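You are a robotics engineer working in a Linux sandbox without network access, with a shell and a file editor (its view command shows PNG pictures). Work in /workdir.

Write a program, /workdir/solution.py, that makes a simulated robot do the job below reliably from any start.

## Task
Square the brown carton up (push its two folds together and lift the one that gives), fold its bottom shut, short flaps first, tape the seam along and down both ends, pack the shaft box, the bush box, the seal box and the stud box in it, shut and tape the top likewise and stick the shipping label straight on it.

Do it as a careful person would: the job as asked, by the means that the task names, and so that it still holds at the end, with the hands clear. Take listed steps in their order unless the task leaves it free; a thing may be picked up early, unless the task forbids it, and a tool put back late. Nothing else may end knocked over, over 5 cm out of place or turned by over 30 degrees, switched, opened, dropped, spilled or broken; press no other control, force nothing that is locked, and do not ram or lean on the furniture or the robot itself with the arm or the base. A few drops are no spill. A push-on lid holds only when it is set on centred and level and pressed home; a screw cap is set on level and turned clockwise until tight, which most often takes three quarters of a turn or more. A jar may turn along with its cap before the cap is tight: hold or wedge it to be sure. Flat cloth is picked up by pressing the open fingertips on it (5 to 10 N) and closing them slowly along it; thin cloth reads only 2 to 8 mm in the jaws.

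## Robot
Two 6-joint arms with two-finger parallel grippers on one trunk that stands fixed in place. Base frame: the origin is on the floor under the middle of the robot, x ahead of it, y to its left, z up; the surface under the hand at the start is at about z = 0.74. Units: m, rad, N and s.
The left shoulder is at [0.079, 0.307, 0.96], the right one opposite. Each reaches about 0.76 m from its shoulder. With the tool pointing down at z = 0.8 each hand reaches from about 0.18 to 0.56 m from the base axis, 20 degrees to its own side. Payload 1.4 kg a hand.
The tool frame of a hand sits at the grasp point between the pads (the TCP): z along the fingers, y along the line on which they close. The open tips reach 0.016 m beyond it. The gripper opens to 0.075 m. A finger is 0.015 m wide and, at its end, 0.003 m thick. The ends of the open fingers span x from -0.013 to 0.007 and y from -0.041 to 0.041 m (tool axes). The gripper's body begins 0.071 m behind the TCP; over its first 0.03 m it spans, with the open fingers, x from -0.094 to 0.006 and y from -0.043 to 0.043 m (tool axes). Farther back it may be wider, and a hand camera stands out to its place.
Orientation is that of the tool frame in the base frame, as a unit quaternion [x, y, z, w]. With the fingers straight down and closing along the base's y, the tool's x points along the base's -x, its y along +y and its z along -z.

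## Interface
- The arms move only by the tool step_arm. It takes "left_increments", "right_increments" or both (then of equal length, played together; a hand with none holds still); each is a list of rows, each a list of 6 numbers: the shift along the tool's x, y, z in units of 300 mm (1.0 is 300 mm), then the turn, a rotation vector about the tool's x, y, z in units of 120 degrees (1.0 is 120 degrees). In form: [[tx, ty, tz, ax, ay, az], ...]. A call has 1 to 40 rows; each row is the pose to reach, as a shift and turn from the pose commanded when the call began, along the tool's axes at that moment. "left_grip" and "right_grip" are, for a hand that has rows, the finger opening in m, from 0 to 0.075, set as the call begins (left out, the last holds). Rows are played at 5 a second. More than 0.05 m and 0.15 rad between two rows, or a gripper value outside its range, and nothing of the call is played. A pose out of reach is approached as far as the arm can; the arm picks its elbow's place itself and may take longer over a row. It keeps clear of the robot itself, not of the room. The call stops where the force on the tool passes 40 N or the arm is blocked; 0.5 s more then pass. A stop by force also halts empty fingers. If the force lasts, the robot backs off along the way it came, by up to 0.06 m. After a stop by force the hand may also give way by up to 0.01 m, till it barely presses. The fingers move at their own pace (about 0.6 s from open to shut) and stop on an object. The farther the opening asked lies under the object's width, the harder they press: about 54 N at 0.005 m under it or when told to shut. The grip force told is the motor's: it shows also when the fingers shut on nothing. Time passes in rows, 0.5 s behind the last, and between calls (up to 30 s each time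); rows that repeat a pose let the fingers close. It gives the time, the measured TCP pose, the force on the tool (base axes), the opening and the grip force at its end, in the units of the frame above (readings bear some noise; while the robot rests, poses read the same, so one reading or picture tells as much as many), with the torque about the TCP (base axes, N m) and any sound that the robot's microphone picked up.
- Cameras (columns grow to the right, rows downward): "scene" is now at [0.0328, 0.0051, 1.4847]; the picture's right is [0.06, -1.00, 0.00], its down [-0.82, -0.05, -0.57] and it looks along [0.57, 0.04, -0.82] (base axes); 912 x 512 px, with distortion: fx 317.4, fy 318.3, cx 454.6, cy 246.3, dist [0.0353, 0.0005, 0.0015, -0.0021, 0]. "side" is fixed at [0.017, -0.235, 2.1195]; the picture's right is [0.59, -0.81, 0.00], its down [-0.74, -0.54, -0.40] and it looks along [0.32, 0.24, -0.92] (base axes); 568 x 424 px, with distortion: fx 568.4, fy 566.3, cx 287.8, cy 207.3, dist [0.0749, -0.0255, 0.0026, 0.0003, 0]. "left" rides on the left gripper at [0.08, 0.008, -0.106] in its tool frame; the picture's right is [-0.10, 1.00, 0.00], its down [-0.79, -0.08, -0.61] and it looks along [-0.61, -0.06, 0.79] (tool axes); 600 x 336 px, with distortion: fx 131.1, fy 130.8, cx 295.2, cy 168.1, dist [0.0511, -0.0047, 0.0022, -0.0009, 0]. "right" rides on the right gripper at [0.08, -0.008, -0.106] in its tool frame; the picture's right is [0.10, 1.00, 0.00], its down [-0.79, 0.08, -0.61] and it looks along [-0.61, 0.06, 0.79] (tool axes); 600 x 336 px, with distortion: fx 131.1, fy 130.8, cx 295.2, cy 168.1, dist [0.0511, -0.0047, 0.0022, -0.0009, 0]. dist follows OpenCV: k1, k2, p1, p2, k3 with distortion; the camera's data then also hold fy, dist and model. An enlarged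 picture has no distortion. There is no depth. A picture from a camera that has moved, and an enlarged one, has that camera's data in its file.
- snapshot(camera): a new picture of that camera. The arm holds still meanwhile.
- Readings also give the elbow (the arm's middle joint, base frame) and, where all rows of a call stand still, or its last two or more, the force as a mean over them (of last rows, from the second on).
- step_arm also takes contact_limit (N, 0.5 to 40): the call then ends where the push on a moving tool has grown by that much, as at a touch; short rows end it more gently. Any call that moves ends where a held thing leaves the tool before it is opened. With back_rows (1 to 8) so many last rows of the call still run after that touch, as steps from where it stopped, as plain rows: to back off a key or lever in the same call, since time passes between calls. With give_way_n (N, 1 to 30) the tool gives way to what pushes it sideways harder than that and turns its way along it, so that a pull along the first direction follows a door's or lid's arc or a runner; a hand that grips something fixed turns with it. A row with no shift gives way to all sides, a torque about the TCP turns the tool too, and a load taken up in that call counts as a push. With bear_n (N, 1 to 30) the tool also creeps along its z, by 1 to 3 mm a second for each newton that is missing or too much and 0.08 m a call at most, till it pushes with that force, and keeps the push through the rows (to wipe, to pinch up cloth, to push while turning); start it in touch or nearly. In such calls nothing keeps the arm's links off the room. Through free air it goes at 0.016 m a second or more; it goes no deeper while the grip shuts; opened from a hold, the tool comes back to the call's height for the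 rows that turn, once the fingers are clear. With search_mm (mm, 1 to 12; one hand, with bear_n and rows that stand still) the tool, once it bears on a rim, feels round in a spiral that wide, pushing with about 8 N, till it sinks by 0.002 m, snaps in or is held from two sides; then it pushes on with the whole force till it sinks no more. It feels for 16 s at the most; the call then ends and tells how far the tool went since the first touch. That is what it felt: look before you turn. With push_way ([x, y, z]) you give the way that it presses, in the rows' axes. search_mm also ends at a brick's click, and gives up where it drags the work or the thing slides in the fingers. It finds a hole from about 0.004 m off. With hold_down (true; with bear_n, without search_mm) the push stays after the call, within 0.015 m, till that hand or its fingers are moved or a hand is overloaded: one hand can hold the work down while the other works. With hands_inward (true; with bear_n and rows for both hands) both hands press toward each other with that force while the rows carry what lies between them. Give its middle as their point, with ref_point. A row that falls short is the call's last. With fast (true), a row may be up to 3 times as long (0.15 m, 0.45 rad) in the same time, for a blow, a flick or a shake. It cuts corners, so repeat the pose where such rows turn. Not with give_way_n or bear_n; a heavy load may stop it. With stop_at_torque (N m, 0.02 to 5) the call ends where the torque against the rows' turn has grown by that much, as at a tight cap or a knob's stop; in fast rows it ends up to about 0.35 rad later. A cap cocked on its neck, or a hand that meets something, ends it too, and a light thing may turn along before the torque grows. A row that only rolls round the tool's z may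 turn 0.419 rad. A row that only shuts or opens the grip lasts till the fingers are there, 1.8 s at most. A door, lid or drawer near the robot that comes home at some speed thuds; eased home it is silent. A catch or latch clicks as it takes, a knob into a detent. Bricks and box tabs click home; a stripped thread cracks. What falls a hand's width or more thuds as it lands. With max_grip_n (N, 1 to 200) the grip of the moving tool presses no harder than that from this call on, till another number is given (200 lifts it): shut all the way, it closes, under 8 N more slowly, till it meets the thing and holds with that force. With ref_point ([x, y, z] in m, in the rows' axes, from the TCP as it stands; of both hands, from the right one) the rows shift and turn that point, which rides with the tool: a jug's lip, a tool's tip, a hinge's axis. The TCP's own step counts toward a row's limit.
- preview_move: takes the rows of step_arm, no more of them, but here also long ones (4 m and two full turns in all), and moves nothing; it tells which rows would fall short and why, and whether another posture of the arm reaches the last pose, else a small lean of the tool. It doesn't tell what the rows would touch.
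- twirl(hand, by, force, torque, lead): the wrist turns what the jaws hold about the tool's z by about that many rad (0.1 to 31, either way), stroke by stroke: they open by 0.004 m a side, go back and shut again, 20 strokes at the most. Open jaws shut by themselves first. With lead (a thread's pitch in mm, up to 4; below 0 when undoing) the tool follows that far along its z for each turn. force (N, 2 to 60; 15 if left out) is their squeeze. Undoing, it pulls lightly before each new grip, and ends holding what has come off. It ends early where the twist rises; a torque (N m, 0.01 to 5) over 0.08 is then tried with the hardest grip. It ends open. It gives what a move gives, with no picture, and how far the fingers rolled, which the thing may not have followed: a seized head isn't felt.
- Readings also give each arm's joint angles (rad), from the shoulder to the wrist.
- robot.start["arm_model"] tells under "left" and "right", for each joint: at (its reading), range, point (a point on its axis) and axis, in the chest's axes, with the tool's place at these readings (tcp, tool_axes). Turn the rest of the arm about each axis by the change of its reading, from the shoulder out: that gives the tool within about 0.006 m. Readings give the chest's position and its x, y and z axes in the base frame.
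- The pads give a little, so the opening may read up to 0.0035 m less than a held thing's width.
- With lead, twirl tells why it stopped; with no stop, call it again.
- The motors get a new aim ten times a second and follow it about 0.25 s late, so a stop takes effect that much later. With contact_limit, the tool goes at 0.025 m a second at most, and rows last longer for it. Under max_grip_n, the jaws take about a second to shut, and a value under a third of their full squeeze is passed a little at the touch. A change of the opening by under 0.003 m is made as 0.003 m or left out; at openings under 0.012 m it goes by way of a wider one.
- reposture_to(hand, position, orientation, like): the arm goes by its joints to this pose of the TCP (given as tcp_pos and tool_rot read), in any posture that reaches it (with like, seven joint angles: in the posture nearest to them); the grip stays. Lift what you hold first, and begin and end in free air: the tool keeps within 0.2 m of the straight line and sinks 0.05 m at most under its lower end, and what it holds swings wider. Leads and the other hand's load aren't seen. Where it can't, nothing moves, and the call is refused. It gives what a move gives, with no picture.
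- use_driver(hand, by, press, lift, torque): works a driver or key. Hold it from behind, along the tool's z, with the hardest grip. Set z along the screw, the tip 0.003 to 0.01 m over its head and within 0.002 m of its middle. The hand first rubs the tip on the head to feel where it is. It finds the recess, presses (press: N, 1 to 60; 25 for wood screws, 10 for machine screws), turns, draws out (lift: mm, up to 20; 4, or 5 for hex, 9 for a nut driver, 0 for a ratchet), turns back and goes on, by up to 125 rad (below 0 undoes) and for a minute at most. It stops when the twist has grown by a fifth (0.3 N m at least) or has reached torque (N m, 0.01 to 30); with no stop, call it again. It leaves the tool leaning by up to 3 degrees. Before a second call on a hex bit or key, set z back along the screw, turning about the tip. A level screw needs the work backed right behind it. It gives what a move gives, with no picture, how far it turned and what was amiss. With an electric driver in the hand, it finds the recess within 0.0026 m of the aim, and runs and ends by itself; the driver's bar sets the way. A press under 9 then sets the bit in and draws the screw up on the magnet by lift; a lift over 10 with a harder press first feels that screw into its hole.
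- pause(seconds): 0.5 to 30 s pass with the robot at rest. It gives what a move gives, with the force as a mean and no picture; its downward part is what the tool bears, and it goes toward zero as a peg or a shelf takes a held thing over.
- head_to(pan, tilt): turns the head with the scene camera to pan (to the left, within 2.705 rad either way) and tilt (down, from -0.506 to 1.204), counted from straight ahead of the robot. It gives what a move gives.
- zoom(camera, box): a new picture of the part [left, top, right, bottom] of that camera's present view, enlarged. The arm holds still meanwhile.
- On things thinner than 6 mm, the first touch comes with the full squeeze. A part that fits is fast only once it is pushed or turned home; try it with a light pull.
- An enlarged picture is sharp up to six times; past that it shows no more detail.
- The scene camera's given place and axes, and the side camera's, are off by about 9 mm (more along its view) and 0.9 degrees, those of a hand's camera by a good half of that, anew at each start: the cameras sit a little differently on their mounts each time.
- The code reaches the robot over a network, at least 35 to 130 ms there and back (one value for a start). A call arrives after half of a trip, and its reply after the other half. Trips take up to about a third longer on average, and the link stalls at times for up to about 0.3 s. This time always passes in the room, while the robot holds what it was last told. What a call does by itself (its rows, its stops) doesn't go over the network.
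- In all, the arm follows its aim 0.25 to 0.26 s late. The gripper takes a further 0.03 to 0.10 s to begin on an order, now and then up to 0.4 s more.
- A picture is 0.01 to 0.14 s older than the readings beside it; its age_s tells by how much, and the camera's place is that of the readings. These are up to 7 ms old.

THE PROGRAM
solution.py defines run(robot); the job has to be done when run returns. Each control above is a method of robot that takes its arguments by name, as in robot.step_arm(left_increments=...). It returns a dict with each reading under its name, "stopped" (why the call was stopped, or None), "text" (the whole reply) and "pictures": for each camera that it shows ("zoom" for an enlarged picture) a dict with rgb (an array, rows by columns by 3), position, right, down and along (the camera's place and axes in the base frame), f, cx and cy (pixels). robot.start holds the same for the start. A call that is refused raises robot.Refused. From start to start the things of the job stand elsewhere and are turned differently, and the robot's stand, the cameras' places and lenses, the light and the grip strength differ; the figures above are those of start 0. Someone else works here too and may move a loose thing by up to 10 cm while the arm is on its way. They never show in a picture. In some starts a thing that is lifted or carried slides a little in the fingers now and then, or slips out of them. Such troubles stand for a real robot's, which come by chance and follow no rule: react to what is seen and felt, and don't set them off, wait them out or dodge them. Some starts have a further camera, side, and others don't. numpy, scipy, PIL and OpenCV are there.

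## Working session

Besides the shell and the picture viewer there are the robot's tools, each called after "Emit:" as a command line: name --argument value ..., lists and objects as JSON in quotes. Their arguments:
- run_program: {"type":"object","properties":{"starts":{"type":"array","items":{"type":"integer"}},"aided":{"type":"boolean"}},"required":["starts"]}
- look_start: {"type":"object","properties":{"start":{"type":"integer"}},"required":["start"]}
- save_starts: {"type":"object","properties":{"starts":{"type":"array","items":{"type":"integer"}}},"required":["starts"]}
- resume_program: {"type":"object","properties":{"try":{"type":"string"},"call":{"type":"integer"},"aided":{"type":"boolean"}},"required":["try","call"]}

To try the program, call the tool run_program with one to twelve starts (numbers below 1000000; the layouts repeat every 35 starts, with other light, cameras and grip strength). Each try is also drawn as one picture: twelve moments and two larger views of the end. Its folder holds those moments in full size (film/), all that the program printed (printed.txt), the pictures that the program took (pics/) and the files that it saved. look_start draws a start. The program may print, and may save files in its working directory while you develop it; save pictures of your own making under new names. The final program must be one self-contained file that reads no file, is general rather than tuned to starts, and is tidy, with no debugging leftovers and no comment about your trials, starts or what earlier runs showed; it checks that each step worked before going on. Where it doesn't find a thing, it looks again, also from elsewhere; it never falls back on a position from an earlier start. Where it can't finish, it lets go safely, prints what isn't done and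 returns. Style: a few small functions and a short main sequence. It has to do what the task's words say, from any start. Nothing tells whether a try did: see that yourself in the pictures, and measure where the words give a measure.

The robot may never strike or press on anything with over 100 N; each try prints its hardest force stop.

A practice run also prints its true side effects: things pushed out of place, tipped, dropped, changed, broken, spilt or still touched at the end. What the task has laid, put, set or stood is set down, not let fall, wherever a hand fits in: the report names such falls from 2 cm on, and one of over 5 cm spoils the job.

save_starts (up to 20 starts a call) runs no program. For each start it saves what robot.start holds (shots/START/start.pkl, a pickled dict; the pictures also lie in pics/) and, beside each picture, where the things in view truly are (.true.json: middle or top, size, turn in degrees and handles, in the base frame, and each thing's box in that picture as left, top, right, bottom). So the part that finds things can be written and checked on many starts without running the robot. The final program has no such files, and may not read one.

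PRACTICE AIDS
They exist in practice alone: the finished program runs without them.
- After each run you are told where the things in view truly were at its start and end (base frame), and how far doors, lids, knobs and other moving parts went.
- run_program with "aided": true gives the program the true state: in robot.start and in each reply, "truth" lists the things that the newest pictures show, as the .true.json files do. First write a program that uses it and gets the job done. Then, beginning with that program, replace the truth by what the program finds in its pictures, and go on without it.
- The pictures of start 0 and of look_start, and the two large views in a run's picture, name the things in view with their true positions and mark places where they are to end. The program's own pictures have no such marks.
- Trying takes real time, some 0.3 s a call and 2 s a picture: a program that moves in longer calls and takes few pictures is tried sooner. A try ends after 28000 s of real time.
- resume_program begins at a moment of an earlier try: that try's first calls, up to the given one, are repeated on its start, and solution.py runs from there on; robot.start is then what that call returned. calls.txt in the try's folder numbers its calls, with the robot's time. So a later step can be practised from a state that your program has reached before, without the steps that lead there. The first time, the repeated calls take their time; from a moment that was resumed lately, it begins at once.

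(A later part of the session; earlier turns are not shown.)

```bash
cd /workdir; sed -n 330,641p src/d_see.py; cat dev/aid.py
```

```text
        rig.head = pan, tilt
        rig.call('head_to', pan=pan, tilt=tilt)
    return look(rig)


# ---------------------------------------------------------------- finding the things

def hulls(mask):
    """The mask with each of its parts filled up to be convex."""
    filled = np.uint8(mask)
    for part in cv2.findContours(filled, cv2.RETR_EXTERNAL, cv2.CHAIN_APPROX_SIMPLE)[0]:
        cv2.fillConvexPoly(filled, cv2.convexHull(part), 1)
    return filled.view(bool)


def signs_of(colour, against, fill=ndimage.binary_fill_holes):
    """Pixels of the colour, and what they enclose, speak for a thing."""
    def signs(view):
        own = fill(ndimage.binary_closing(view.shows(colour), iterations=2))
        return np.where(own, 1.0, -1.0 * np.any([view.shows(other) for other in against], 0)) * ~view.hidden

    return signs


def card_signs(view):
    return np.where(view.shows('brown'), np.clip(view.pinkness() / 0.025, -1, 1), -1.0 * view.shows('grey')) * ~view.hidden * (view.tones[..., 0] > -1.6)


def gun_shape():
    """Its red hub and handle."""
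    return np.vstack([disc(np.array([0.037, 0.009, 0.053]), 0.038), cuboid(np.array([-0.15, -0.028, 0.016]), [-0.021, -0.007, 0.041])])


def label_shape():
    return face([-0.057, -0.038, 0], 0.114 * X, 0.076 * Y)[None]


def tube_shape(near):
    """The carton on its long wall; its near end reaches so far."""
    def faces(shear):
        corner, depth, length = np.array([-near, -LENGTH, 0.003]), (near + DEPTH + FLAP) * X, 2 * LENGTH * Y
        side = 2 * WIDTH * turn(X, -shear) @ -Y + 0.004 * Z
        return np.array([face(corner, depth, length), face(corner + side, depth, length), face(corner, depth, side), face(corner + length, depth, side)])

    return faces


def skewed(degrees):
    return np.eye(3) + np.radians(degrees) * np.outer(X, Y)


def upright_shape(end):
    """The standing carton: its four flaps, then its four walls."""
    def faces(skew, *angles):
        flaps, walls = [], []
        for way, angle in zip((Y, -Y, X, -X), angles):
            along, inward = np.cross(Z, way), np.sin(np.radians(angle)) * -way + np.cos(np.radians(angle)) * Z
            half, foot = along * [WIDTH, LENGTH, 0], way * [WIDTH, LENGTH, 0]
            hinge = foot + (CREASE[end] - 0.0035 * abs(way[1])) * Z + 0.002 * np.cross(along, inward)
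            flaps.append(face(hinge - half + 0.002 * along, 2 * half - 0.004 * along, FLAP * inward))
            walls.append(face(foot + 0.0015 * (way - along) - half, 2 * half + 0.003 * along, CREASE[end] * Z))
        return np.array(flaps + walls) @ skewed(skew)

    return faces


def shut_shape(end):
    return lambda skew: cuboid(np.array([-WIDTH - 0.0015, -LENGTH - 0.0015, 0]), [WIDTH + 0.0015, LENGTH + 0.0015, CREASE[end] + 0.002]) @ skewed(skew)


def refine_walls(view, signs, shape, values, bends=(3,)):
    """Fits the edges from several beginnings, since shadows and the leaflet can lead the outline astray."""
    spread, given = np.r_[0.007, 0.007, 2.5, bends], values[3:]
    for _ in range(2):
        starts = [np.r_[values[:3] + move, given] for move in np.vstack([np.zeros(3), np.diag([0.016, 0.016, 7]), -np.diag([0.016, 0.016, 7])])]
        values = max((fit_edges(view, shape, start, spread) for start in starts), key=lambda fit: sharpness(view, placed(shape, fit)))
    return values


def refine_tube(view, signs, shape, values):
    """Tries other shears that leave the upper wall in place, since the outline tells little of the shear."""
    def sheared(shear):
        shift = 2 * WIDTH * (np.cos(np.radians(shear)) - np.cos(np.radians(values[3]))) * turn(Z, values[2]) @ Y
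        return fit_edges(view, shape, np.r_[values[:3] + shift, shear], spread)

    spread = np.array([0.006, 0.006, 2, 3.5])
    fits = map(sheared, {max(2, round(values[3]) + more) for more in range(-21, 29, 7)})
    return fit_edges(view, shape, max(fits, key=lambda fit: sharpness(view, placed(shape, fit)) - 100 * (fit[3] < -2)), spread)


def refine_upright(view, signs, shape, values):
    """Finds each flap's angle by where its edges show, the free one above all, and fits all edges."""
    def score(k, angle):
        faces = placed(shape, np.r_[values[:4 + k], angle, values[5 + k:]])
        weights = np.kron(np.eye(8)[k], np.repeat([0, 0.3, 1, 0.3], 6))
        return sharpness(view, faces, weights) + 0.12 * small[view.cover(faces, 2)].sum() - 0.05 * abs(angle - values[4 + k])

    small = cv2.blur(signs, (2, 2))[::2, ::2]
    values = refine_walls(view, signs, shape, values, (3, 0.1, 0.1, 4, 4))
    for _ in range(2):
        for k in (3, 2, 0, 1):
            values[4 + k] = max(np.arange(-12, 93 if k > 1 else 120, 3), key=lambda angle: score(k, angle))
        values = fit_edges(view, shape, values, np.array([0.005, 0.005, 2, 3, 4, 4, 4, 4]))
    return values


BOX_COLOURS = dict(zip(BOXES, ('blue', 'green', 'yellow', 'red')))
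LOOKS = {name: Looks(lambda name=name: cuboid(*np.array(SHAPES[name][0])), signs_of(colour, ('brown', 'orange', *BOX_COLOURS.values()), hulls), 0.13, fair=0.62)
         for name, colour in BOX_COLOURS.items()}
LOOKS.update({
    'gun': Looks(gun_shape, signs_of('red', ('brown', 'orange', 'grey')), 0.18, period=360),
    'label': Looks(label_shape, signs_of('white', ('brown', 'orange', 'black', 'grey')), 0.125),
    'tube': Looks(tube_shape(DEPTH + FLAP), card_signs, 0.27, [(2,), (25,), (55,), (90,)], [6], refine_tube, 0.66),
    'tipped': Looks(tube_shape(DEPTH + 0.004), card_signs, 0.25, [(90,)], [0], refine_walls)})
for end in CREASE:
    LOOKS[end + ' open'] = Looks(upright_shape(end), card_signs, 0.25, [(skew, 0, 0, 0, 0) for skew in ((0, -14, 14) if end == 'bottom' else (0,))],
                                 [0] * 5, partial(refine_walls, bends=(3,) * 5), 0.62)
    LOOKS[end + ' folded'] = LOOKS[end + ' ajar'] = Looks(
        upright_shape(end), card_signs, 0.25, [(0, 60, 60, 0, 0), (0, 95, 95, 0, 0), (0, 90, 90, 0, 27), (0, 90, 90, 53, 53)], [0] * 5, refine_upright, 0.62)
    LOOKS[end + ' shut'] = Looks(shut_shape(end), card_signs, 0.25, [(0,)], [0], refine_walls)


def plate_edges(view):
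    """Pieces of the plate's edge that the retired arms leave in sight, and how sharp an edge, and the first one outward, is beside them."""
    front, side, z = PLATE
    corners = np.array([[-0.07, -side, z], [front, -side, z], [front, side, z], [-0.07, side, z]])
    pieces = edge_pieces(corners[None], 24)[:72]
    pieces = pieces[view.contains(view.pixels(pieces) + [0, 6]).all(1) & (abs(pieces[:, :, 0] - 0.06) > 0.066).all(1)]
    normals, sharp = contrasts(view, view.pixels(pieces), 32)
    sharp = np.minimum(sharp, 0.25)
    return pieces.mean(1), normals, sharp, sharp - np.pad(np.maximum.accumulate(sharp, 1), ((0, 0), (4, 0)))[:, :-4]


def calibrate(rig, views):
    """Finds how the head camera sits on its mount, from the edges of the robot's own plate."""
    def mount(u):
        return pose(u[:3] * [0.006, 0.006, 0.011], Rotation.from_rotvec(0.009 * u[3:]).as_matrix())

    def offsets(u):
        return np.concatenate([((view.pixels(put(view.eye @ np.linalg.inv(mount(u)) @ np.linalg.inv(view.eye), points)) - view.pixels(points)) * normals).sum(1)
                               for view, (points, normals, _, _) in zip(views, edges)])

    edges = [plate_edges(view) for view in views]
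    sharp, first = (np.vstack([edge[k] for edge in edges]) for k in (2, 3))
    slopes, places, u = np.array([offsets(step) for step in np.eye(6)]), np.arange(-32, 33), np.zeros(6)
    for blur in (3, 2, 1.3, 1):
        guesses = u + np.random.default_rng(0).normal(0, 0.15 * blur ** 2, (8000, 6))
        marks = ndimage.gaussian_filter1d(np.clip(first, 0, 0.08), blur, axis=1)
        u = guesses[(marks[np.arange(len(marks)), np.clip(np.int32(np.round(guesses @ slopes)) + 32, 0, 64)].sum(1) - 0.01 * (guesses ** 2).sum(1)).argmax()]
    for reach in (3, 2):
        window = sharp * (abs(places - offsets(u)[:, None]) <= reach)
        peak = window ** 2 * (window > 0.6 * window.max(1, keepdims=True))
        found, weights = peak @ places / (peak.sum(1) + 1e-9), np.clip(window.max(1) / 0.05 - 0.3, 0, 1)
        u = least_squares(lambda v: np.r_[2 * np.arctan(1.5 * weights * (offsets(v) - found)), v], u).x
    log('mount', u, np.sort(abs(offsets(u) - found))[::8], keep_plate(edges, found, weights))
    rig.mount = mount(u)


def balance(rig):
    """Finds the head camera's colour cast from the grey plate and the flat carton, which is the pinkest of what is brown."""
    view = View(rig.wide)
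    rig.grey = np.median(view.tones[view.cover(face([0.05, -0.15, PLATE[2]], 0.07 * X, 0.3 * Y)[None])], 0) * [0, 1, 1]
    view = View(rig.wide, grey=rig.grey)
    rig.grey[2] -= np.percentile(cv2.blur(view.pinkness(), (5, 5))[cv2.erode(np.uint8(view.shows('brown')), np.ones((7, 7))) > 0], 92) - 0.028


def find_table(rig, view):
    """The table's edges and the leaflet that stands on it."""
    wood, points = view.plan(view.shows('brown'), TABLE)
    top = points[patches(ndimage.binary_opening(wood, iterations=2))[0]]
    edge = np.percentile(top[:, 0], 0.3) + 0.012
    right, left = np.percentile(top[top[:, 0] < edge + 0.4, 1], [0.2, 99.8])
    rig.table = block(pose(), [edge, right, -2], [edge + 0.7, left, 0])
    rig.blocks['table'] = [block(pose(), [edge - 0.02, right, 0.6], [1.2, left, TABLE])]
    pale = view.plan(view.shows('white') & ~view.hidden, TABLE)[0] & (points[..., 0] > edge + 0.35)
    pale = ndimage.binary_fill_holes(ndimage.binary_closing(pale, iterations=3))
    for sheet in patches(ndimage.binary_opening(pale, np.ones((3, 40))), 1000)[:1]:
        foot = np.percentile(points[sheet, 0], 1)
        low, high = np.percentile(points[sheet & (points[..., 0] < foot + 0.06), 1], [1, 99])
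        rig.blocks['leaflet'] = [block(pose([foot - 0.005, 0, TABLE], turn(Y, 12)), [0, low - 0.01, 0], [0.12, high + 0.01, 0.29])]
        log('leaflet', round(foot, 3), round(low, 3), round(high, 3))
    log('table', round(edge, 3), round(right, 3), round(left, 3))


def find(rig, name):
    """Where the gun or a box lies."""
    return note(rig, name, LOOKS[name].search(rig, name, rig.places.get(name))[0])


def has_moved(rig, hand, name):
    """Whether the camera of the hand that is about to take a thing misses it at a place where it had not missed it before."""
    place, before = rig.places[name], rig.missed.get(name)
    found = LOOKS[name].match(hand_view(rig, hand), place, 0.1)
    if found.quality > 0.4 and gap(found.place, place)[0] < 0.028 or before is not None and gap(before, place)[0] < 0.012:
        return False
    rig.missed[name] = place
    return True


def find_label(rig):
    """Where the label lies on its feeder; its free end is the one toward the robot."""
    F = rig.places['label'] = LOOKS['label'].search(rig, 'label', rig.places.get('label'), TABLE + 0.075)[0]
    note(rig, 'feeder', moved(F, 0.026 * F[:3, 0] - 0.075 * Z))
    return F


def label_waits(rig):
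    """Whether the label is still on its feeder."""
    try:
        return gap(LOOKS['label'].search(rig, 'label', rig.places['label'], TABLE + 0.075)[0], rig.places['label'])[0] < 0.13
    except Trouble:
        return False


def find_tube(rig):
    """Where the carton lies on its long wall, and how far it is opened."""
    C, (shear,) = LOOKS['tube'].search(rig, 'carton', rig.places.get('carton'))
    return note_tube(rig, C, shear)


def find_carton(rig, shape=None):
    """Where the squared carton is, which must be in this shape or else in its last; its skew and how its flaps stand are kept too."""
    C, bends = LOOKS[shape or rig.shape].search(rig, 'carton', rig.places['carton'])
    rig.skew, rig.flaps = bends[0], dict(zip(('left', 'right', 'far', 'near'), bends[1:]))
    return note(rig, 'carton', C, shape or rig.shape)


def find_held_carton(rig, shape):
    """Where the carton is while a hand holds it; if too little of it shows, where it was last seen."""
    found = LOOKS[shape].check(rig, rig.places['carton'], 0.3)
    return note(rig, 'carton', found.place if found.quality > 0.65 else rig.places['carton'], shape)


def find_roller(rig, guess, least):
    """Two ways across the line of sight to the middle of the gun's roller, and a point on that line; None if its black end is hidden."""
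    R, view = (rig.at('right') @ np.linalg.inv(TAPING_GRASP))[:3, :3], look(rig, guess, 0.11)
    end = view.cover(put(pose(guess, R), np.vstack([disc(up * Z, 0.012) for up in (0.0245, 0.027)])))
    ring = ndimage.binary_dilation(end, iterations=9) & ~ndimage.binary_dilation(end, iterations=3)
    box = ndimage.find_objects(np.uint8(ring))[0]

    def share(mask, where):
        return cv2.matchTemplate(np.float32(mask), np.float32(where[box] / where.sum()), cv2.TM_CCORR)

    black = view.shows('black')
    scores = (share(black, end) - share(black, ring)) * (share(view.shows('brown') | view.shows('orange'), ring) > 0.3)
    shifts = np.stack(np.meshgrid(np.arange(scores.shape[1]) - box[1].start, np.arange(scores.shape[0]) - box[0].start), -1)
    shifts = shifts / view.focus * ((guess - view.eye[:3, 3]) @ view.eye[:3, 2])
    scores = cv2.GaussianBlur(scores, (0, 0), 1.5) * (np.linalg.norm(shifts, axis=-1) < 0.038)
    point = guess + view.eye[:3, :2] @ shifts[np.unravel_index(scores.argmax(), scores.shape)]
    log('   roller', scores.max().round(2), ((point - guess) * 1000).round())
    return (axes(point - view.eye[:3, 3], Z).T[:2], point) if scores.max() > least else None


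def taped_share(view, C, start, stop):
    """The share of a line on the carton along which tape is seen."""
    pixels = view.pixels(put(C, np.linspace(start, stop, 40)[None]))
    return (view.sample(view.shows('orange'), pixels) > 0.5).sum() / ((view.sample(view.hidden, pixels) < 0.5).sum() + 0.1)


def is_taped(rig, end):
    """Whether tape is seen all along the seam and well down the end that faces the camera."""
    C, top = find_carton(rig, end + ' shut'), CREASE[end] + 0.003
    view = look(rig, put(C, top * Z), 0.17)
    shares = taped_share(view, C, [0, -0.112, top], [0, 0.112, top]), taped_share(view, C, [0, LENGTH + 0.002, top - 0.012], [0, LENGTH + 0.002, top - 0.037])
    log('taped shares', shares)
    return shares[0] > 0.9 and shares[1] > 0.7


def has_turned(rig, before, after):
    """Whether the carton looks more like its new shape than its old one; once it is taped, the tape's place tells."""
    C = rig.places['carton']
    view = look(rig, put(C, 0.09 * Z), 0.27)
    old = LOOKS[before].match(view, C, 0.3)
    if before == 'tube':
        return LOOKS[after].match(view, C, 0.3).quality > old.quality
    seam = np.array([-DEPTH - 0.005, 0, WIDTH] if before == 'tipped' else [0, 0, CREASE['bottom'] + 0.003])
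    log('   old seam', taped_share(view, old.place, seam - 0.1 * Y, seam + 0.1 * Y))
    return taped_share(view, old.place, seam - 0.1 * Y, seam + 0.1 * Y) < 0.5


def is_packed(rig, C, name):
    """Whether the left hand's camera, or else the head's, sees the box inside the carton."""
    def sees(view):
        inner = view.cover(put(C, face([-0.075, -0.11, BOXES[name][2]], 0.15 * X, 0.22 * Y))[None])
        inner &= view.cover(put(C, face([-WIDTH, -LENGTH, CREASE['top'] + FLAP], 2 * WIDTH * X, 2 * LENGTH * Y))[None])
        return (inner & view.shows(colour)).sum() > least

    colour, least = ('reddish', 60) if name == 'stud box' else (BOX_COLOURS[name], 25)
    return sees(hand_view(rig, 'left')) or sees(look(rig, put(C, 0.05 * Z), 0.2))


def find_laid_label(rig, P):
    """Where the label lies on the carton, about at the place P; None if it is not seen there."""
    found = LOOKS['label'].check(rig, P, 0.4)
    return found.place if found.quality > 0.4 else None


def survey(rig):
    """Takes the arms aside and finds everything."""
    rig.blocks['table'] = [block(pose(), [0.15, -1, 0.6], [1.2, 1, TABLE + 0.08])]
    rig.retire()
    turn_head(rig, 0, 1.2)
    steep = rig.wide
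    turn_head(rig, 0)
    balance(rig)
    calibrate(rig, [head_view(rig, steep), head_view(rig, rig.wide)])
    find_table(rig, head_view(rig, rig.wide))
    find_tube(rig)
    find_label(rig)
    for name in ('gun', *BOXES):
        find(rig, name)
    rig.places['gun home'] = rig.places['gun']


# ---- aided perception
def truth(rig, snap=True, at=None, radius=0.2):
    seen = rig.__dict__.setdefault('seen', {})
    t = {x['name'].replace('brown carton ', ''): x for x in rig.now.get('truth', [])}
    if any('wall' in k for k in t):
        for k in [k for k in seen if 'wall' in k]: del seen[k]
    seen.update(t)
    return seen
_plain = Rig.call
def _keeping(self, name, **k):
    truth(self); r = _plain(self, name, **k); truth(self); return r
Rig.call = _keeping
def true_tube(t):
    est = []
    for k in ('left wall', 'right wall', 'back wall'):
        if k not in t: continue
        x = t[k]; c = np.array(x['centre']); a = unit(x['axis']); d = c - x['pivot']; d = unit(d - (d @ a) * a)
        if k == 'back wall': s = 180 - x['now']; l = d; w = turn(a, s - 180) @ l; c = c - 0.087 * w
        else: s = x['now']; w = d if k == 'right wall' else -d; l = turn(a, 180 - s) @ w; c = c + 0.122 * l * (1 if k == 'right wall' else -1)
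        est.append(np.r_[c, a, l, w, s])
    if not est: return None
    e = np.mean(est, 0); return dict(c=e[:3], a=unit(e[3:6]), l=unit(e[6:9]), w=unit(e[9:12]), s=e[12])
def true_pose(x): return flat(*x['centre'][:2], x['yaw'], x['foot_top_z'][0])
def flaps(t): return ' '.join(f"{''.join(w[0] for w in k.split())}={x['now']:.0f}" for k, x in sorted(t.items()) if 'now' in x and abs(x['now']) > 2)
def true_flaps(rig, C, end):
    out = {}
    for k, x in rig.seen.items():
        if k.endswith(end + ' flap'):
            p = put(np.linalg.inv(C), x['pivot'])
            if p[2] > 0.05 and np.linalg.norm(p[:2]) < 0.14: out[('left' if p[1] > 0 else 'right') if k[0] in 'lr' else ('far' if p[0] > 0 else 'near')] = x['now']
    return out
def true_carton(rig, lying=False):
    f = true_tube(rig.seen); C = flat(*f['c'][:2], np.degrees(np.arctan2(-f['l'][0], f['l'][1])))
    return (C @ pose([0, 0.087 * np.cos(np.radians(f['s'])), 0]) if lying else C), f
def true_shear(rig):
    f = true_tube(truth(rig)); return round(f['s'], 1) if f else -1
def off(A, B, period=180): return np.round(np.r_[1000 * (A - B)[:3, 3], wrap(yaw_of(A) - yaw_of(B), period)], 1)
def bad(e, mm, deg): return np.linalg.norm(e[:3]) > mm or abs(e[3]) > deg
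def show(T): return f'({T[0, 3]:.3f} {T[1, 3]:.3f} {yaw_of(T):.0f})'
_find, _tube, _carton, _held, _label, _laid, _moved, _packed, _taped, _roller, _turned = find, find_tube, find_carton, find_held_carton, find_label, find_laid_label, has_moved, is_packed, is_taped, find_roller, has_turned
def guarded(f):
    def g(*a):
        try: f(*a)
        except Exception as e: log('  aid error', repr(e))
    return g
def watch(real, report):
    def f(rig, *a):
        r = real(rig, *a); guarded(report)(rig, r, *a); return r
    return f
def r_find(rig, T, name):
    x = rig.seen.get('red tape gun' if name == 'gun' else name); e = off(T, true_pose(x), 360 if name == 'gun' else 180); log(name, show(true_pose(x)), x['tilt'], 'off', e)
    if bad(e, 18, 12): log('  VISION BAD', name, rig.n)
def r_tube(rig, r):
    C, f = true_carton(rig, True); e = off(r[0], C); log('tube', show(C), round(f['s'], 1), 'off', e, round(r[1] - f['s'], 1))
    if bad(e, 18, 6) or abs(r[1] - f['s']) > 10 or abs(f['a'][2]) > 0.3: log('  VISION BAD tube', rig.n)
def r_carton(rig, T, shape=None):
    shape = rig.shape; C, f = true_carton(rig); e = off(T, C); end = shape.split()[0]; a = true_flaps(rig, C, end)
    log('carton', shape, show(C), round(f['c'][2], 3), round(f['s']), 'off', e, {k: round(v) for k, v in a.items()}, [round(v) for v in rig.flaps.values()], 'skew', round(rig.skew, 1))
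    if abs(f['s'] - 90) > 16 or (abs(f['a'][2]) > 0.95) != (shape != 'tipped'): log('  WRONG STATE', rig.n)
    if bad(e, 16, 6): log('  VISION BAD', shape, rig.n)
    elif end in CREASE and 'shut' not in shape:
        for k, v in a.items():
            if abs(v - rig.flaps[k]) > 16 and not (k in HANDS and max(a.get('far', 0), a.get('near', 0)) > 30 and min(v, rig.flaps[k]) > 76): log('  VISION BAD flap', k, rig.n)
def r_held(rig, T, shape):
    C = true_carton(rig)[0]; e = off(T, C); log('held', show(C), 'off', e)
    if bad(e, 16, 6): log('  VISION BAD held', rig.n)
def true_label(rig, z): x = rig.seen['shipping label']; return flat(*x['centre'][:2], x['yaw'] + 90, z), x
def r_label(rig, T):
    F = true_label(rig, 0.815)[0]; e = off(T, F, 360); log('label', show(F), 'off', e)
    if bad(e, 15, 10): log('  VISION BAD label', rig.n)
def r_laid(rig, T, P):
    F, x = true_label(rig, P[2, 3]); e = None if T is None else off(T, F); log('laid', show(F), x['tilt'], x['foot_top_z'], 'off', e, 'true from aim', off(F, P))
    if T is None or bad(e, 15, 8): log('  VISION BAD laid', rig.n)
def r_moved(rig, r, hand, name):
    x = rig.seen.get('red tape gun' if name == 'gun' else name); d = x and round(1000 * gap(true_pose(x), rig.places[name])[0]); log('has_moved', name, r, d)
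    if x and not r and d > 22: log('  VISION BAD moved', rig.n)
def r_packed(rig, r, C, name):
    keep_case(rig, 'packed ' + name, rig.left_picture, C); case(rig, 'packed', put(C, 0.05 * Z), 0.2); K = true_carton(rig)[0]
    log('  in', *(f"{n[:4]} {np.round(1000 * put(np.linalg.inv(K), rig.seen[n]['centre']))} {round(wrap(rig.seen[n]['yaw'] - yaw_of(K), 180))} {rig.seen[n]['tilt']}" for n in list(BOXES)[:list(BOXES).index(name) + 1]))
    p = put(np.linalg.inv(K), rig.seen[name]['centre']); true = abs(p[0]) < WIDTH and abs(p[1]) < LENGTH; log('is_packed', name, r, true, 'carton moved', off(K, C))
    if r != true: log('  VISION BAD packed', rig.n)
def r_taped(rig, r, end): keep_case(rig, 'taped', rig.picture, rig.places['carton']); log('is_taped', r, true_flaps(rig, rig.places['carton'], end))
def r_turned(rig, r, before, after): f = true_carton(rig)[1]; log('has_turned', r, f['a'], round(f['s']))
find, find_tube, find_carton, find_held_carton, find_label, find_laid_label, has_moved, is_packed, is_taped, has_turned = (watch(*p) for p in (
    (_find, r_find), (_tube, r_tube), (_carton, r_carton), (_held, r_held), (_label, r_label), (_laid, r_laid), (_moved, r_moved), (_packed, r_packed), (_taped, r_taped), (_turned, r_turned)))
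def true_gun(rig):
    G = rig.at('right') @ np.linalg.inv(TAPING_GRASP)
    x = truth(rig).get('red tape gun')
    if not x: return None
    c = put(G, [0, 0, 0.029]); h = put(G, [-0.0935, -0.0168, 0.029])
    R = Rotation.align_vectors([np.subtract(x['handles'][0], x['centre']), G[:3, 2]], [h - c, G[:3, 2]], weights=[100, 0.001])[0].as_matrix()
    return np.array(x['centre']) + R @ (put(G, ROLLER) - c), put(G, ROLLER)
def find_roller(rig, guess, least):
    r = _roller(rig, guess, least); keep_case(rig, 'roller', rig.picture, guess); g = true_gun(rig)
    if g and r: log('   roller off', np.round(1000 * r[0] @ (r[1] - g[0])))
    return r
def turn_report(rig, stage):
    f = true_tube(truth(rig)); C, p, a = stage
    return f and (put(np.linalg.inv(C), f['c']), round(f['s']), 'axis', C[:3, :3].T @ f['a'], [put(np.linalg.inv(C), tip_of(rig.at(h))) - p for h in HANDS])
def roller_report(rig, C, end):
    g = true_gun(rig); t = truth(rig, False); f = true_tube(t)
    if g is None: return ''
    mm = lambda p: ((put(np.linalg.inv(C), p) - (CREASE[end] + 0.0035) * Z) * 1000).round().astype(int).tolist()
    return f"true {mm(g[0])} read {mm(g[1])} box {mm(f['c'])[:2] if f else ''}"
def case(rig, name, point, radius):
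    look(rig, np.asarray(point, float), radius)
    keep_case(rig, name, rig.picture)

import inspect
SNAP = {'bend', 'bend_short_flaps', 'hold_label', 'roll', 'hold_down', 'lower_box', 'take_label', 'press_label', 'turn_over', 'leave'}
_traced = Rig.call
def _trace(self, name, **k):
    r = _traced(self, name, **k)
    if name not in ('step_arm', 'pause'): return r
    who = [f.function for f in inspect.stack(0)[1:12] if f.function not in ('call', 'play', 'move', '<lambda>', '<genexpr>', 'run', '<module>')]
    t = {x['name'].replace('brown carton ', ''): x for x in r.get('truth', [])}; f = true_tube(t) or true_tube(self.seen)
    C = flat(*f['c'][:2], np.degrees(np.arctan2(-f['l'][0], f['l'][1]))) if f else pose()
    mm = lambda p: np.round(np.asarray(p) * 1000).astype(int).tolist()
    hands = ' '.join(f"{h[0].upper()}{mm(put(np.linalg.inv(C), tip_of(self.at(h))))}F{np.round(C[:3, :3].T @ self.force(h)).astype(int).tolist()}o{1000 * self.opening(h):.0f}" for h in HANDS if h + '_increments' in k or name == 'pause')
    things = ' '.join(f"{n[:4]}{mm(t[n]['centre'])}/{t[n]['yaw']:.0f}/{t[n]['tilt']}" for n in (*BOXES, 'shipping label', 'red tape gun') if n in t and np.linalg.norm(np.subtract(t[n]['centre'], self.__dict__.setdefault('was', {}).get(n, 0))) > 0.0015 and not self.was.update({n: t[n]['centre']}))
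    print(self.n, f"{r['time']:.0f}", '<'.join(who[:3]), f"C{mm(f['c']) if f else ''}/{yaw_of(C):.0f}/{np.degrees(np.arccos(min(1, abs(f['a'][2])))) if f else 0:.0f}", flaps({a: b for a, b in t.items() if a[:2] != 'le' or 'flap' in a if a[:7] != 'right w'}), hands, things, r.get('heard') or '', (r['stopped'] or '')[:70], file=open('t.txt', 'a'))
    if SNAP & set(who[:3]) and 'travel' not in who and self.n - getattr(self, 'snapped', 0) > 2:
        hand = 'right' if 'roll' in who or {'take_label', 'hold_label'} & set(who) else 'left'
        point = tip_of(self.at(hand)) if {'slide_box', 'take_label', 'hold_label', 'press_label'} & set(who) else put(C, [0, 0, f['c'][2] - TABLE + 0.05])
        keep = self.now.get('truth'); case(self, 'snap', point, 0.2); self.snapped = self.n
    return r
Rig.call = _trace
```

```bash
cd /workdir; cat src/b_rig.py; cat dev/debug.py; cat dev/turns.py
```

```text
# ---------------------------------------------------------------- moving

NOTHING = np.zeros((0, 4))
ASIDE = {hand: pose([0.2, 0.63 * SIGN[hand], 1.0], aim(55 * SIGN[hand], 8)) for hand in HANDS}


def increments(steps):
    return np.c_[steps[:, :3, 3] / 0.3, Rotation.from_matrix(steps[:, :3, :3]).as_rotvec() / np.radians(120)].tolist()


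class Rig:
    """The robot, with what it was last told and what is known of the room."""

    def __init__(self, robot):
        self.robot, self.now = robot, dict(robot.start)
        self.told = {hand: self.at(hand) for hand in HANDS}
        self.lead = {hand: np.zeros(6) for hand in HANDS}
        self.load = {hand: NOTHING for hand in HANDS}
        self.blocks, self.places, self.holds, self.grasps, self.missed, self.heard = {}, {}, {}, {}, {}, ''
        self.mount, self.grey, self.head, self.adrift, self.shape = np.eye(4), np.zeros(3), None, set(HANDS), None

    def call(self, name, **arguments):
        reply = getattr(self.robot, name)(**arguments)
        self.now.update(reply)
        self.heard += str(reply.get('heard') or '')
        return reply

    def at(self, hand):
        return pose(self.now[hand + '_tcp_pos'], Rotation.from_quat(self.now[hand + '_tool_rot']).as_matrix())

    def opening(self, hand):
        return self.now[hand + '_opening']

    def force(self, hand, point=None):
        """The hand's push, reckoned from how far it lags behind its command."""
        return force_of(hand, self.at(hand), joints(hand, self.told[hand]) - joints(hand, self.at(hand)), point)

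    def play(self, rows, grip=None, **options):
        """Runs the hands through their rows of poses; False if they were stopped."""
        count = max(map(len, rows.values()))
        for first in range(0, count, 40):
            arguments = dict(options)
            for hand, poses in rows.items():
                poses = (poses + poses[-1:] * count)[first:min(count, first + 40)]
                arguments[hand + '_increments'] = increments(np.linalg.inv(self.told[hand]) @ np.array(poses))
                if first == 0 and hand in (grip or {}):
                    arguments[hand + '_grip'] = float(grip[hand])
                self.told[hand] = poses[-1]
            reply = self.call('step_arm', **arguments)
            stopped = reply['stopped'] or any('out of reach' in key for key in reply)
            if stopped:
                self.told.update({hand: self.at(hand) for hand in rows})
                self.adrift = set(HANDS)
            self.check_holds()
            if stopped:
                row = re.search(r'row (\d+)', reply['stopped'] or '')
                done = first + int(row[1]) - 1 if row else count - 1
                self.rest = reply['stopped'] and {hand: (poses + poses[-1:] * count)[done:count] for hand, poses in rows.items()}
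                return False
        return True

    def check_holds(self):
        for hand in self.holds:
            if self.opening(hand) < 0.012:
                self.load[hand] = NOTHING
                raise Slipped(self.holds.pop(hand))

    def insist(self, goals, step, grip=None):
        """A move that goes on where a stop has cut it short, as card that slips along the fingers does."""
        return self.move(goals, step, grip) or any(self.rest and self.move(self.rest, 1.5 * step) for _ in range(3))

    def move(self, goals, step=0.025, grip=None, wait=0, **options):
        """Straight moves through the poses that goals gives for each hand, the hands in step."""
        goals = {hand: [self.told[hand]] + [within(hand, T) for T in np.reshape(poses, (-1, 4, 4))] for hand, poses in goals.items()}
        rows = {hand: [] for hand in goals}
        for legs in zip(*(zip(poses, poses[1:]) for poses in goals.values())):
            count = int(max(max(d / step, a / min(0.12, 6 * step)) for d, a in (gap(*leg) for leg in legs))) + 1
            for hand, leg in zip(goals, legs):
                rows[hand] += [between(*leg, (i + 1) / count) for i in range(count)]
        return self.play({hand: poses + poses[-1:] * wait for hand, poses in rows.items()}, grip, **options)

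    def shift(self, step=0.02, **shifts):
        """Moves hands from where they truly are, which ends any push."""
        self.slacken(*shifts)
        self.move({hand: [self.at(hand), moved(self.at(hand), shift)] for hand, shift in shifts.items()}, step)

    def grip(self, hand, opening, force=200):
        self.play({hand: [self.told[hand]] * (3 if force == 200 else 7)}, {hand: opening}, max_grip_n=force)
        return self.opening(hand)

    def level(self, hand, T):
        """The pose T at the height of what the hand bears on."""
        return moved(T, np.clip(tip_of(self.at(hand))[2] - tip_of(T)[2], -0.02, 0.02) * Z)

    def track(self, goals, cap=8, tries=1, step=0.02, grip=None, push=None):
        """Goes through the poses with the commands leading by the push and by the arms' lag, up to cap newtons more."""
        for poses in zip(*(np.reshape(poses, (-1, 4, 4)) for poses in goals.values())):
            aims = {hand: within(hand, T) for hand, T in zip(goals, poses)}
            for _ in range(tries):
                self.move({hand: leading(hand, T, self.lead[hand] + lead_for(hand, T, (push or {}).get(hand, 0 * Z))) for hand, T in aims.items()}, step, grip)
                for hand, T in aims.items():
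                    lead = self.lead[hand] + joints(hand, T) - joints(hand, self.at(hand))
                    self.lead[hand] = lead * min(1, cap / (np.linalg.norm(force_of(hand, T, lead)) + 1e-9))
                if max(gap(self.at(hand), T)[0] for hand, T in aims.items()) < 0.003:
                    break

    def riding(self, hand, opening=None):
        return np.vstack([hand_balls(self.opening(hand) if opening is None else opening), self.load[hand]])

    def obstacles(self, ignore=()):
        return BODY + [b for name, blocks in self.blocks.items() if name not in ignore for b in blocks]

    def rate(self, hand, poses, ignore=(), opening=0.0, load=NOTHING):
        """Least room to spare over these poses, in m; a tenth of a radian in a joint counts as 0.01, an overlap threefold."""
        q = np.array([joints(hand, T) for T in np.reshape(poses, (-1, 4, 4))])
        spare = 0.1 * min((q - LOW).min(), (HIGH - q).min())
        if spare < -0.012:
            return spare
        room = clearance(arm_balls(hand, q, np.vstack([hand_balls(opening), load])), self.obstacles(ignore)).min()
        return min(spare, room, 3 * room)

    def anchor(self, hand):
        """Tells the hand where it is, since its command is not known exactly after a stop."""
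        T = self.at(hand)
        try:
            self.call('reposture_to', hand=hand, position=T[:3, 3].tolist(), orientation=Rotation.from_matrix(T[:3, :3]).as_quat().tolist(),
                      like=list(self.now[hand + '_joint angles']))
        except self.robot.Refused as refusal:
            log('refused', refusal)
            return
        self.told[hand] = T
        self.adrift.discard(hand)

    def slacken(self, *hands):
        """Forgets the lag that these hands have met with."""
        self.lead.update({hand: np.zeros(6) for hand in hands})

    def allows(self, hand, T):
        """Whether the robot itself lets the hand come to this pose from ahead and above."""
        steps = np.linalg.inv(self.told[hand]) @ np.array([moved(T, [0.1, 0, 0.1]), moved(T, [0.04, 0, 0.04]), T])
        return "robot's body" not in self.robot.preview_move(**{hand + '_increments': increments(steps)})['text']

    def travel(self, hand, goal, opening=None, step=0.04):
        """Goes round everything to the goal."""
        if gap(within(hand, goal), goal)[1] > 0.35:
            raise Trouble('a place is out of reach')
        goal, other = within(hand, goal), HANDS[hand == 'left']
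        others = arm_balls(other, joints(other, self.at(other)), self.riding(other))[0]
        riding = np.vstack([self.riding(hand), self.riding(hand, opening)])
        self.slacken(hand)
        for extra in (0, 0.02, 0.04):
            if hand in self.adrift:
                self.anchor(hand)
            blocks = self.obstacles() + [(T, half + extra) for T, half in BODY]
            q, rows = joints(hand, self.told[hand]), []
            for via in route(q, joints(hand, goal), lambda q: clearance(arm_balls(hand, q, riding), blocks, others + [0, 0, 0, extra])):
                probe = chain(hand, np.linspace(q, via, 21))[1]
                count = int(20 * max(max(d / step, a / 0.13) for d, a in map(gap, probe, probe[1:]))) + 1
                rows += list(chain(hand, np.linspace(q, via, count + 1)[1:])[1]) + [probe[-1]]
                q = via
            if self.play({hand: rows}, None if opening is None else {hand: opening}) or gap(self.at(hand), goal)[0] < 0.015:
                return
        raise Trouble('an arm was stopped on its way')

    def retire(self, *hands):
        """Takes the hands out of the camera's way, in whichever order they get by each other; False if they were there already."""
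        away = [hand for hand in hands or HANDS if gap(self.at(hand), ASIDE[hand])[0] > 0.03]
        try:
            for hand in away:
                self.travel(hand, ASIDE[hand])
        except Trouble:
            for hand in away[::-1]:
                self.travel(hand, ASIDE[hand])
        return bool(away)

    def withdraw(self):
        """Lifts both hands off whatever they touch and takes them aside."""
        for hand in HANDS:
            if self.at(hand)[2, 3] < 0.98:
                self.shift(**{hand: 0.05 * Z})
        self.retire()


def highest(options, score):
    """The highest score among the options, and the first option that has it."""
    return max(((score(option), option) for option in options), key=lambda pair: pair[0], default=(-1, None))


def best(options, score, least=0.002):
    """The option with the highest score, which must be this high at least."""
    top, choice = highest(options, score)
    if top < least:
        raise Trouble('there is no room for the arms')
    return choice


def apart(left, right):
    """Least distance between the arms while the left hand is at any of its poses and the right one at any of its own."""
    balls = [arm_balls(hand, np.array([joints(hand, T) for T in poses]), hand_balls(0.02)) for hand, poses in zip(HANDS, (left, right))]
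    return clearance(balls[0], [], balls[1].reshape(-1, 4)).min()


# ---- development only
import pickle, time, traceback
from PIL import Image
np.set_printoptions(precision=3, suppress=True, linewidth=200)
T0, CAP = time.time(), 6600
def log(*a): print(*a, file=open('o.txt', 'a'))
def shot(rig, name, camera='scene'):
    Image.fromarray(rig.call('snapshot', camera=camera)['pictures'][camera]['rgb']).save(name + '.png')
_call = Rig.call
def call(self, name, **k):
    if time.time() - T0 > CAP: raise SystemExit
    self.n = getattr(self, 'n', 0) + 1; r = _call(self, name, **k)
    for camera, picture in (r.get('pictures') or {}).items():
        self.picture = picture
        if camera == 'left': self.left_picture = picture
    short = [v for a, v in r.items() if 'out of reach' in a]
    if r.get('stopped') or short: log('  STOP', self.n, str(r['stopped'])[:100], [x[:100] for x in short])
    return r
Rig.call = call
def keep_case(rig, name, picture, extra=None):
    with open('cases.pk', 'ab') as f: pickle.dump((name, rig.n, picture, dict(getattr(rig, 'seen', {})), {h: (rig.at(h), rig.opening(h)) for h in HANDS}, extra, (rig.mount, rig.grey)), f)
def keep_match(looks, view, values, quality, shown):
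    name = next(k for k, v in LOOKS.items() if v is looks); keep_case(RIG, 'fit ' + name, RIG.picture, (values, quality, shown)); return f'{name} @{RIG.n}'
def keep_plate(*a): return ''
for _name in ('truth', 'flaps', 'true_shear', 'turn_report', 'roller_report'): globals().setdefault(_name, lambda *a: '')
def run(robot):
    try: run_(robot)
    except SystemExit: log('TIME CAP')
def run_(robot):
    global STEPS, RIG
    RIG = rig = Rig(robot); states = {}
    if 'choose' in globals(): STEPS = choose(rig) or STEPS
    if FROM:
        states = {k: v for k, v in pickle.load(open(f'/workdir/runs/{FROM}/steps.pk', 'rb')).items() if k <= FIRST}
        state = pickle.loads(states[FIRST]); state['now'].update(rig.now); rig.__dict__.update(state)
    def keep(i):
        states[i] = pickle.dumps({**{k: v for k, v in rig.__dict__.items() if k not in ('robot', 'picture', 'left_picture')}, 'now': {k: v for k, v in rig.now.items() if k not in ('pictures', 'text')}})
        pickle.dump(states, open('steps.pk', 'wb'))
    for i, (name, step) in list(enumerate(STEPS))[FIRST:LAST + 1]:
        keep(i); log(f'== {i} {name}: call {getattr(rig, "n", 0)} t {rig.now["time"]:.0f} cpu {time.process_time():.0f} real {time.time() - T0:.0f}')
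        try: attempt(rig, step)
        except Exception:
            log(traceback.format_exc()[-900:]); shot(rig, f'fail{i}')
            try: let_go(rig)
            except Exception: log(traceback.format_exc()[-400:]); return
            if i < 10 or time.time() - T0 > 5000: return
    keep(i + 1); log(f'== {i + 1} end: call {rig.n} t {rig.now["time"]:.0f} real {time.time() - T0:.0f}')
    if 'extra' in globals(): extra(rig)
IDS = {0: (0.715, 0.474), 1: (0.628, 0.256), 2: (0.681, 0.296), 3: (0.618, 0.419), 4: (0.514, 0.372), 5: (0.657, 0.217), 6: (0.479, 0.432), 7: (0.678, 0.203), 8: (0.653, 0.43), 9: (0.573, 0.331), 10: (0.731, 0.395), 11: (0.6, 0.187), 12: (0.474, 0.52), 13: (0.656, 0.513), 14: (0.576, 0.382), 15: (0.595, 0.473), 16: (0.575, 0.201), 17: (0.651, 0.368), 18: (0.563, 0.183), 19: (0.605, 0.214), 20: (0.662, 0.332), 21: (0.704, 0.321), 22: (0.412, 0.265), 23: (0.738, 0.358), 24: (0.559, 0.278), 25: (0.53, 0.38), 26: (0.72, 0.479), 27: (0.393, 0.534), 28: (0.616, 0.397), 29: (0.576, 0.41), 30: (0.654, 0.459), 31: (0.648, 0.315), 32: (0.541, 0.229), 33: (0.555, 0.318), 34: (0.573, 0.582)}
def layout(rig):
    c = truth(rig)['shaft box']['centre'][:2]; return min(IDS, key=lambda s: np.hypot(*np.subtract(IDS[s], c)))
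import re, sys, glob, numpy as np
rows={1:[],2:[],3:[],0:[]}
for f in sorted(sum((glob.glob(f'/workdir/runs/{r}_*/o.txt') for r in sys.argv[1:]),[])):
    cur=None
    for l in open(f):
        m=re.match(r'turn (\d) (\S+) \{\'right\': (\S+), \'left\': (\S+)\}',l)
        if m: cur=[f.split('/')[3], m[3], m[4]]; n=int(m[1]); rows[n].append(cur)
        if l.startswith(' gives'): cur.append('g'+','.join(f'{1000*float(x):.0f}' for x in re.findall(r'\(([^)]+)\)',l)))
        if l.startswith(' turning'):
            A=[np.array(x.split(','),float) for x in re.findall(r'array\(\[([^\]]+)\]',l)]
            if len(A)<2: continue
            a=A[1]; t=np.degrees(np.arctan2(-a[0],a[2])); t={1:90-t,2:t,3:(t%360)-90,0:t}[n]
            cur.append(f"{t:4.0f}/{re.search(r'\), (\d+),',l)[1]}")
for n in rows:
    print('turn',n)
    for r in rows[n]: print('  ',*r)
```

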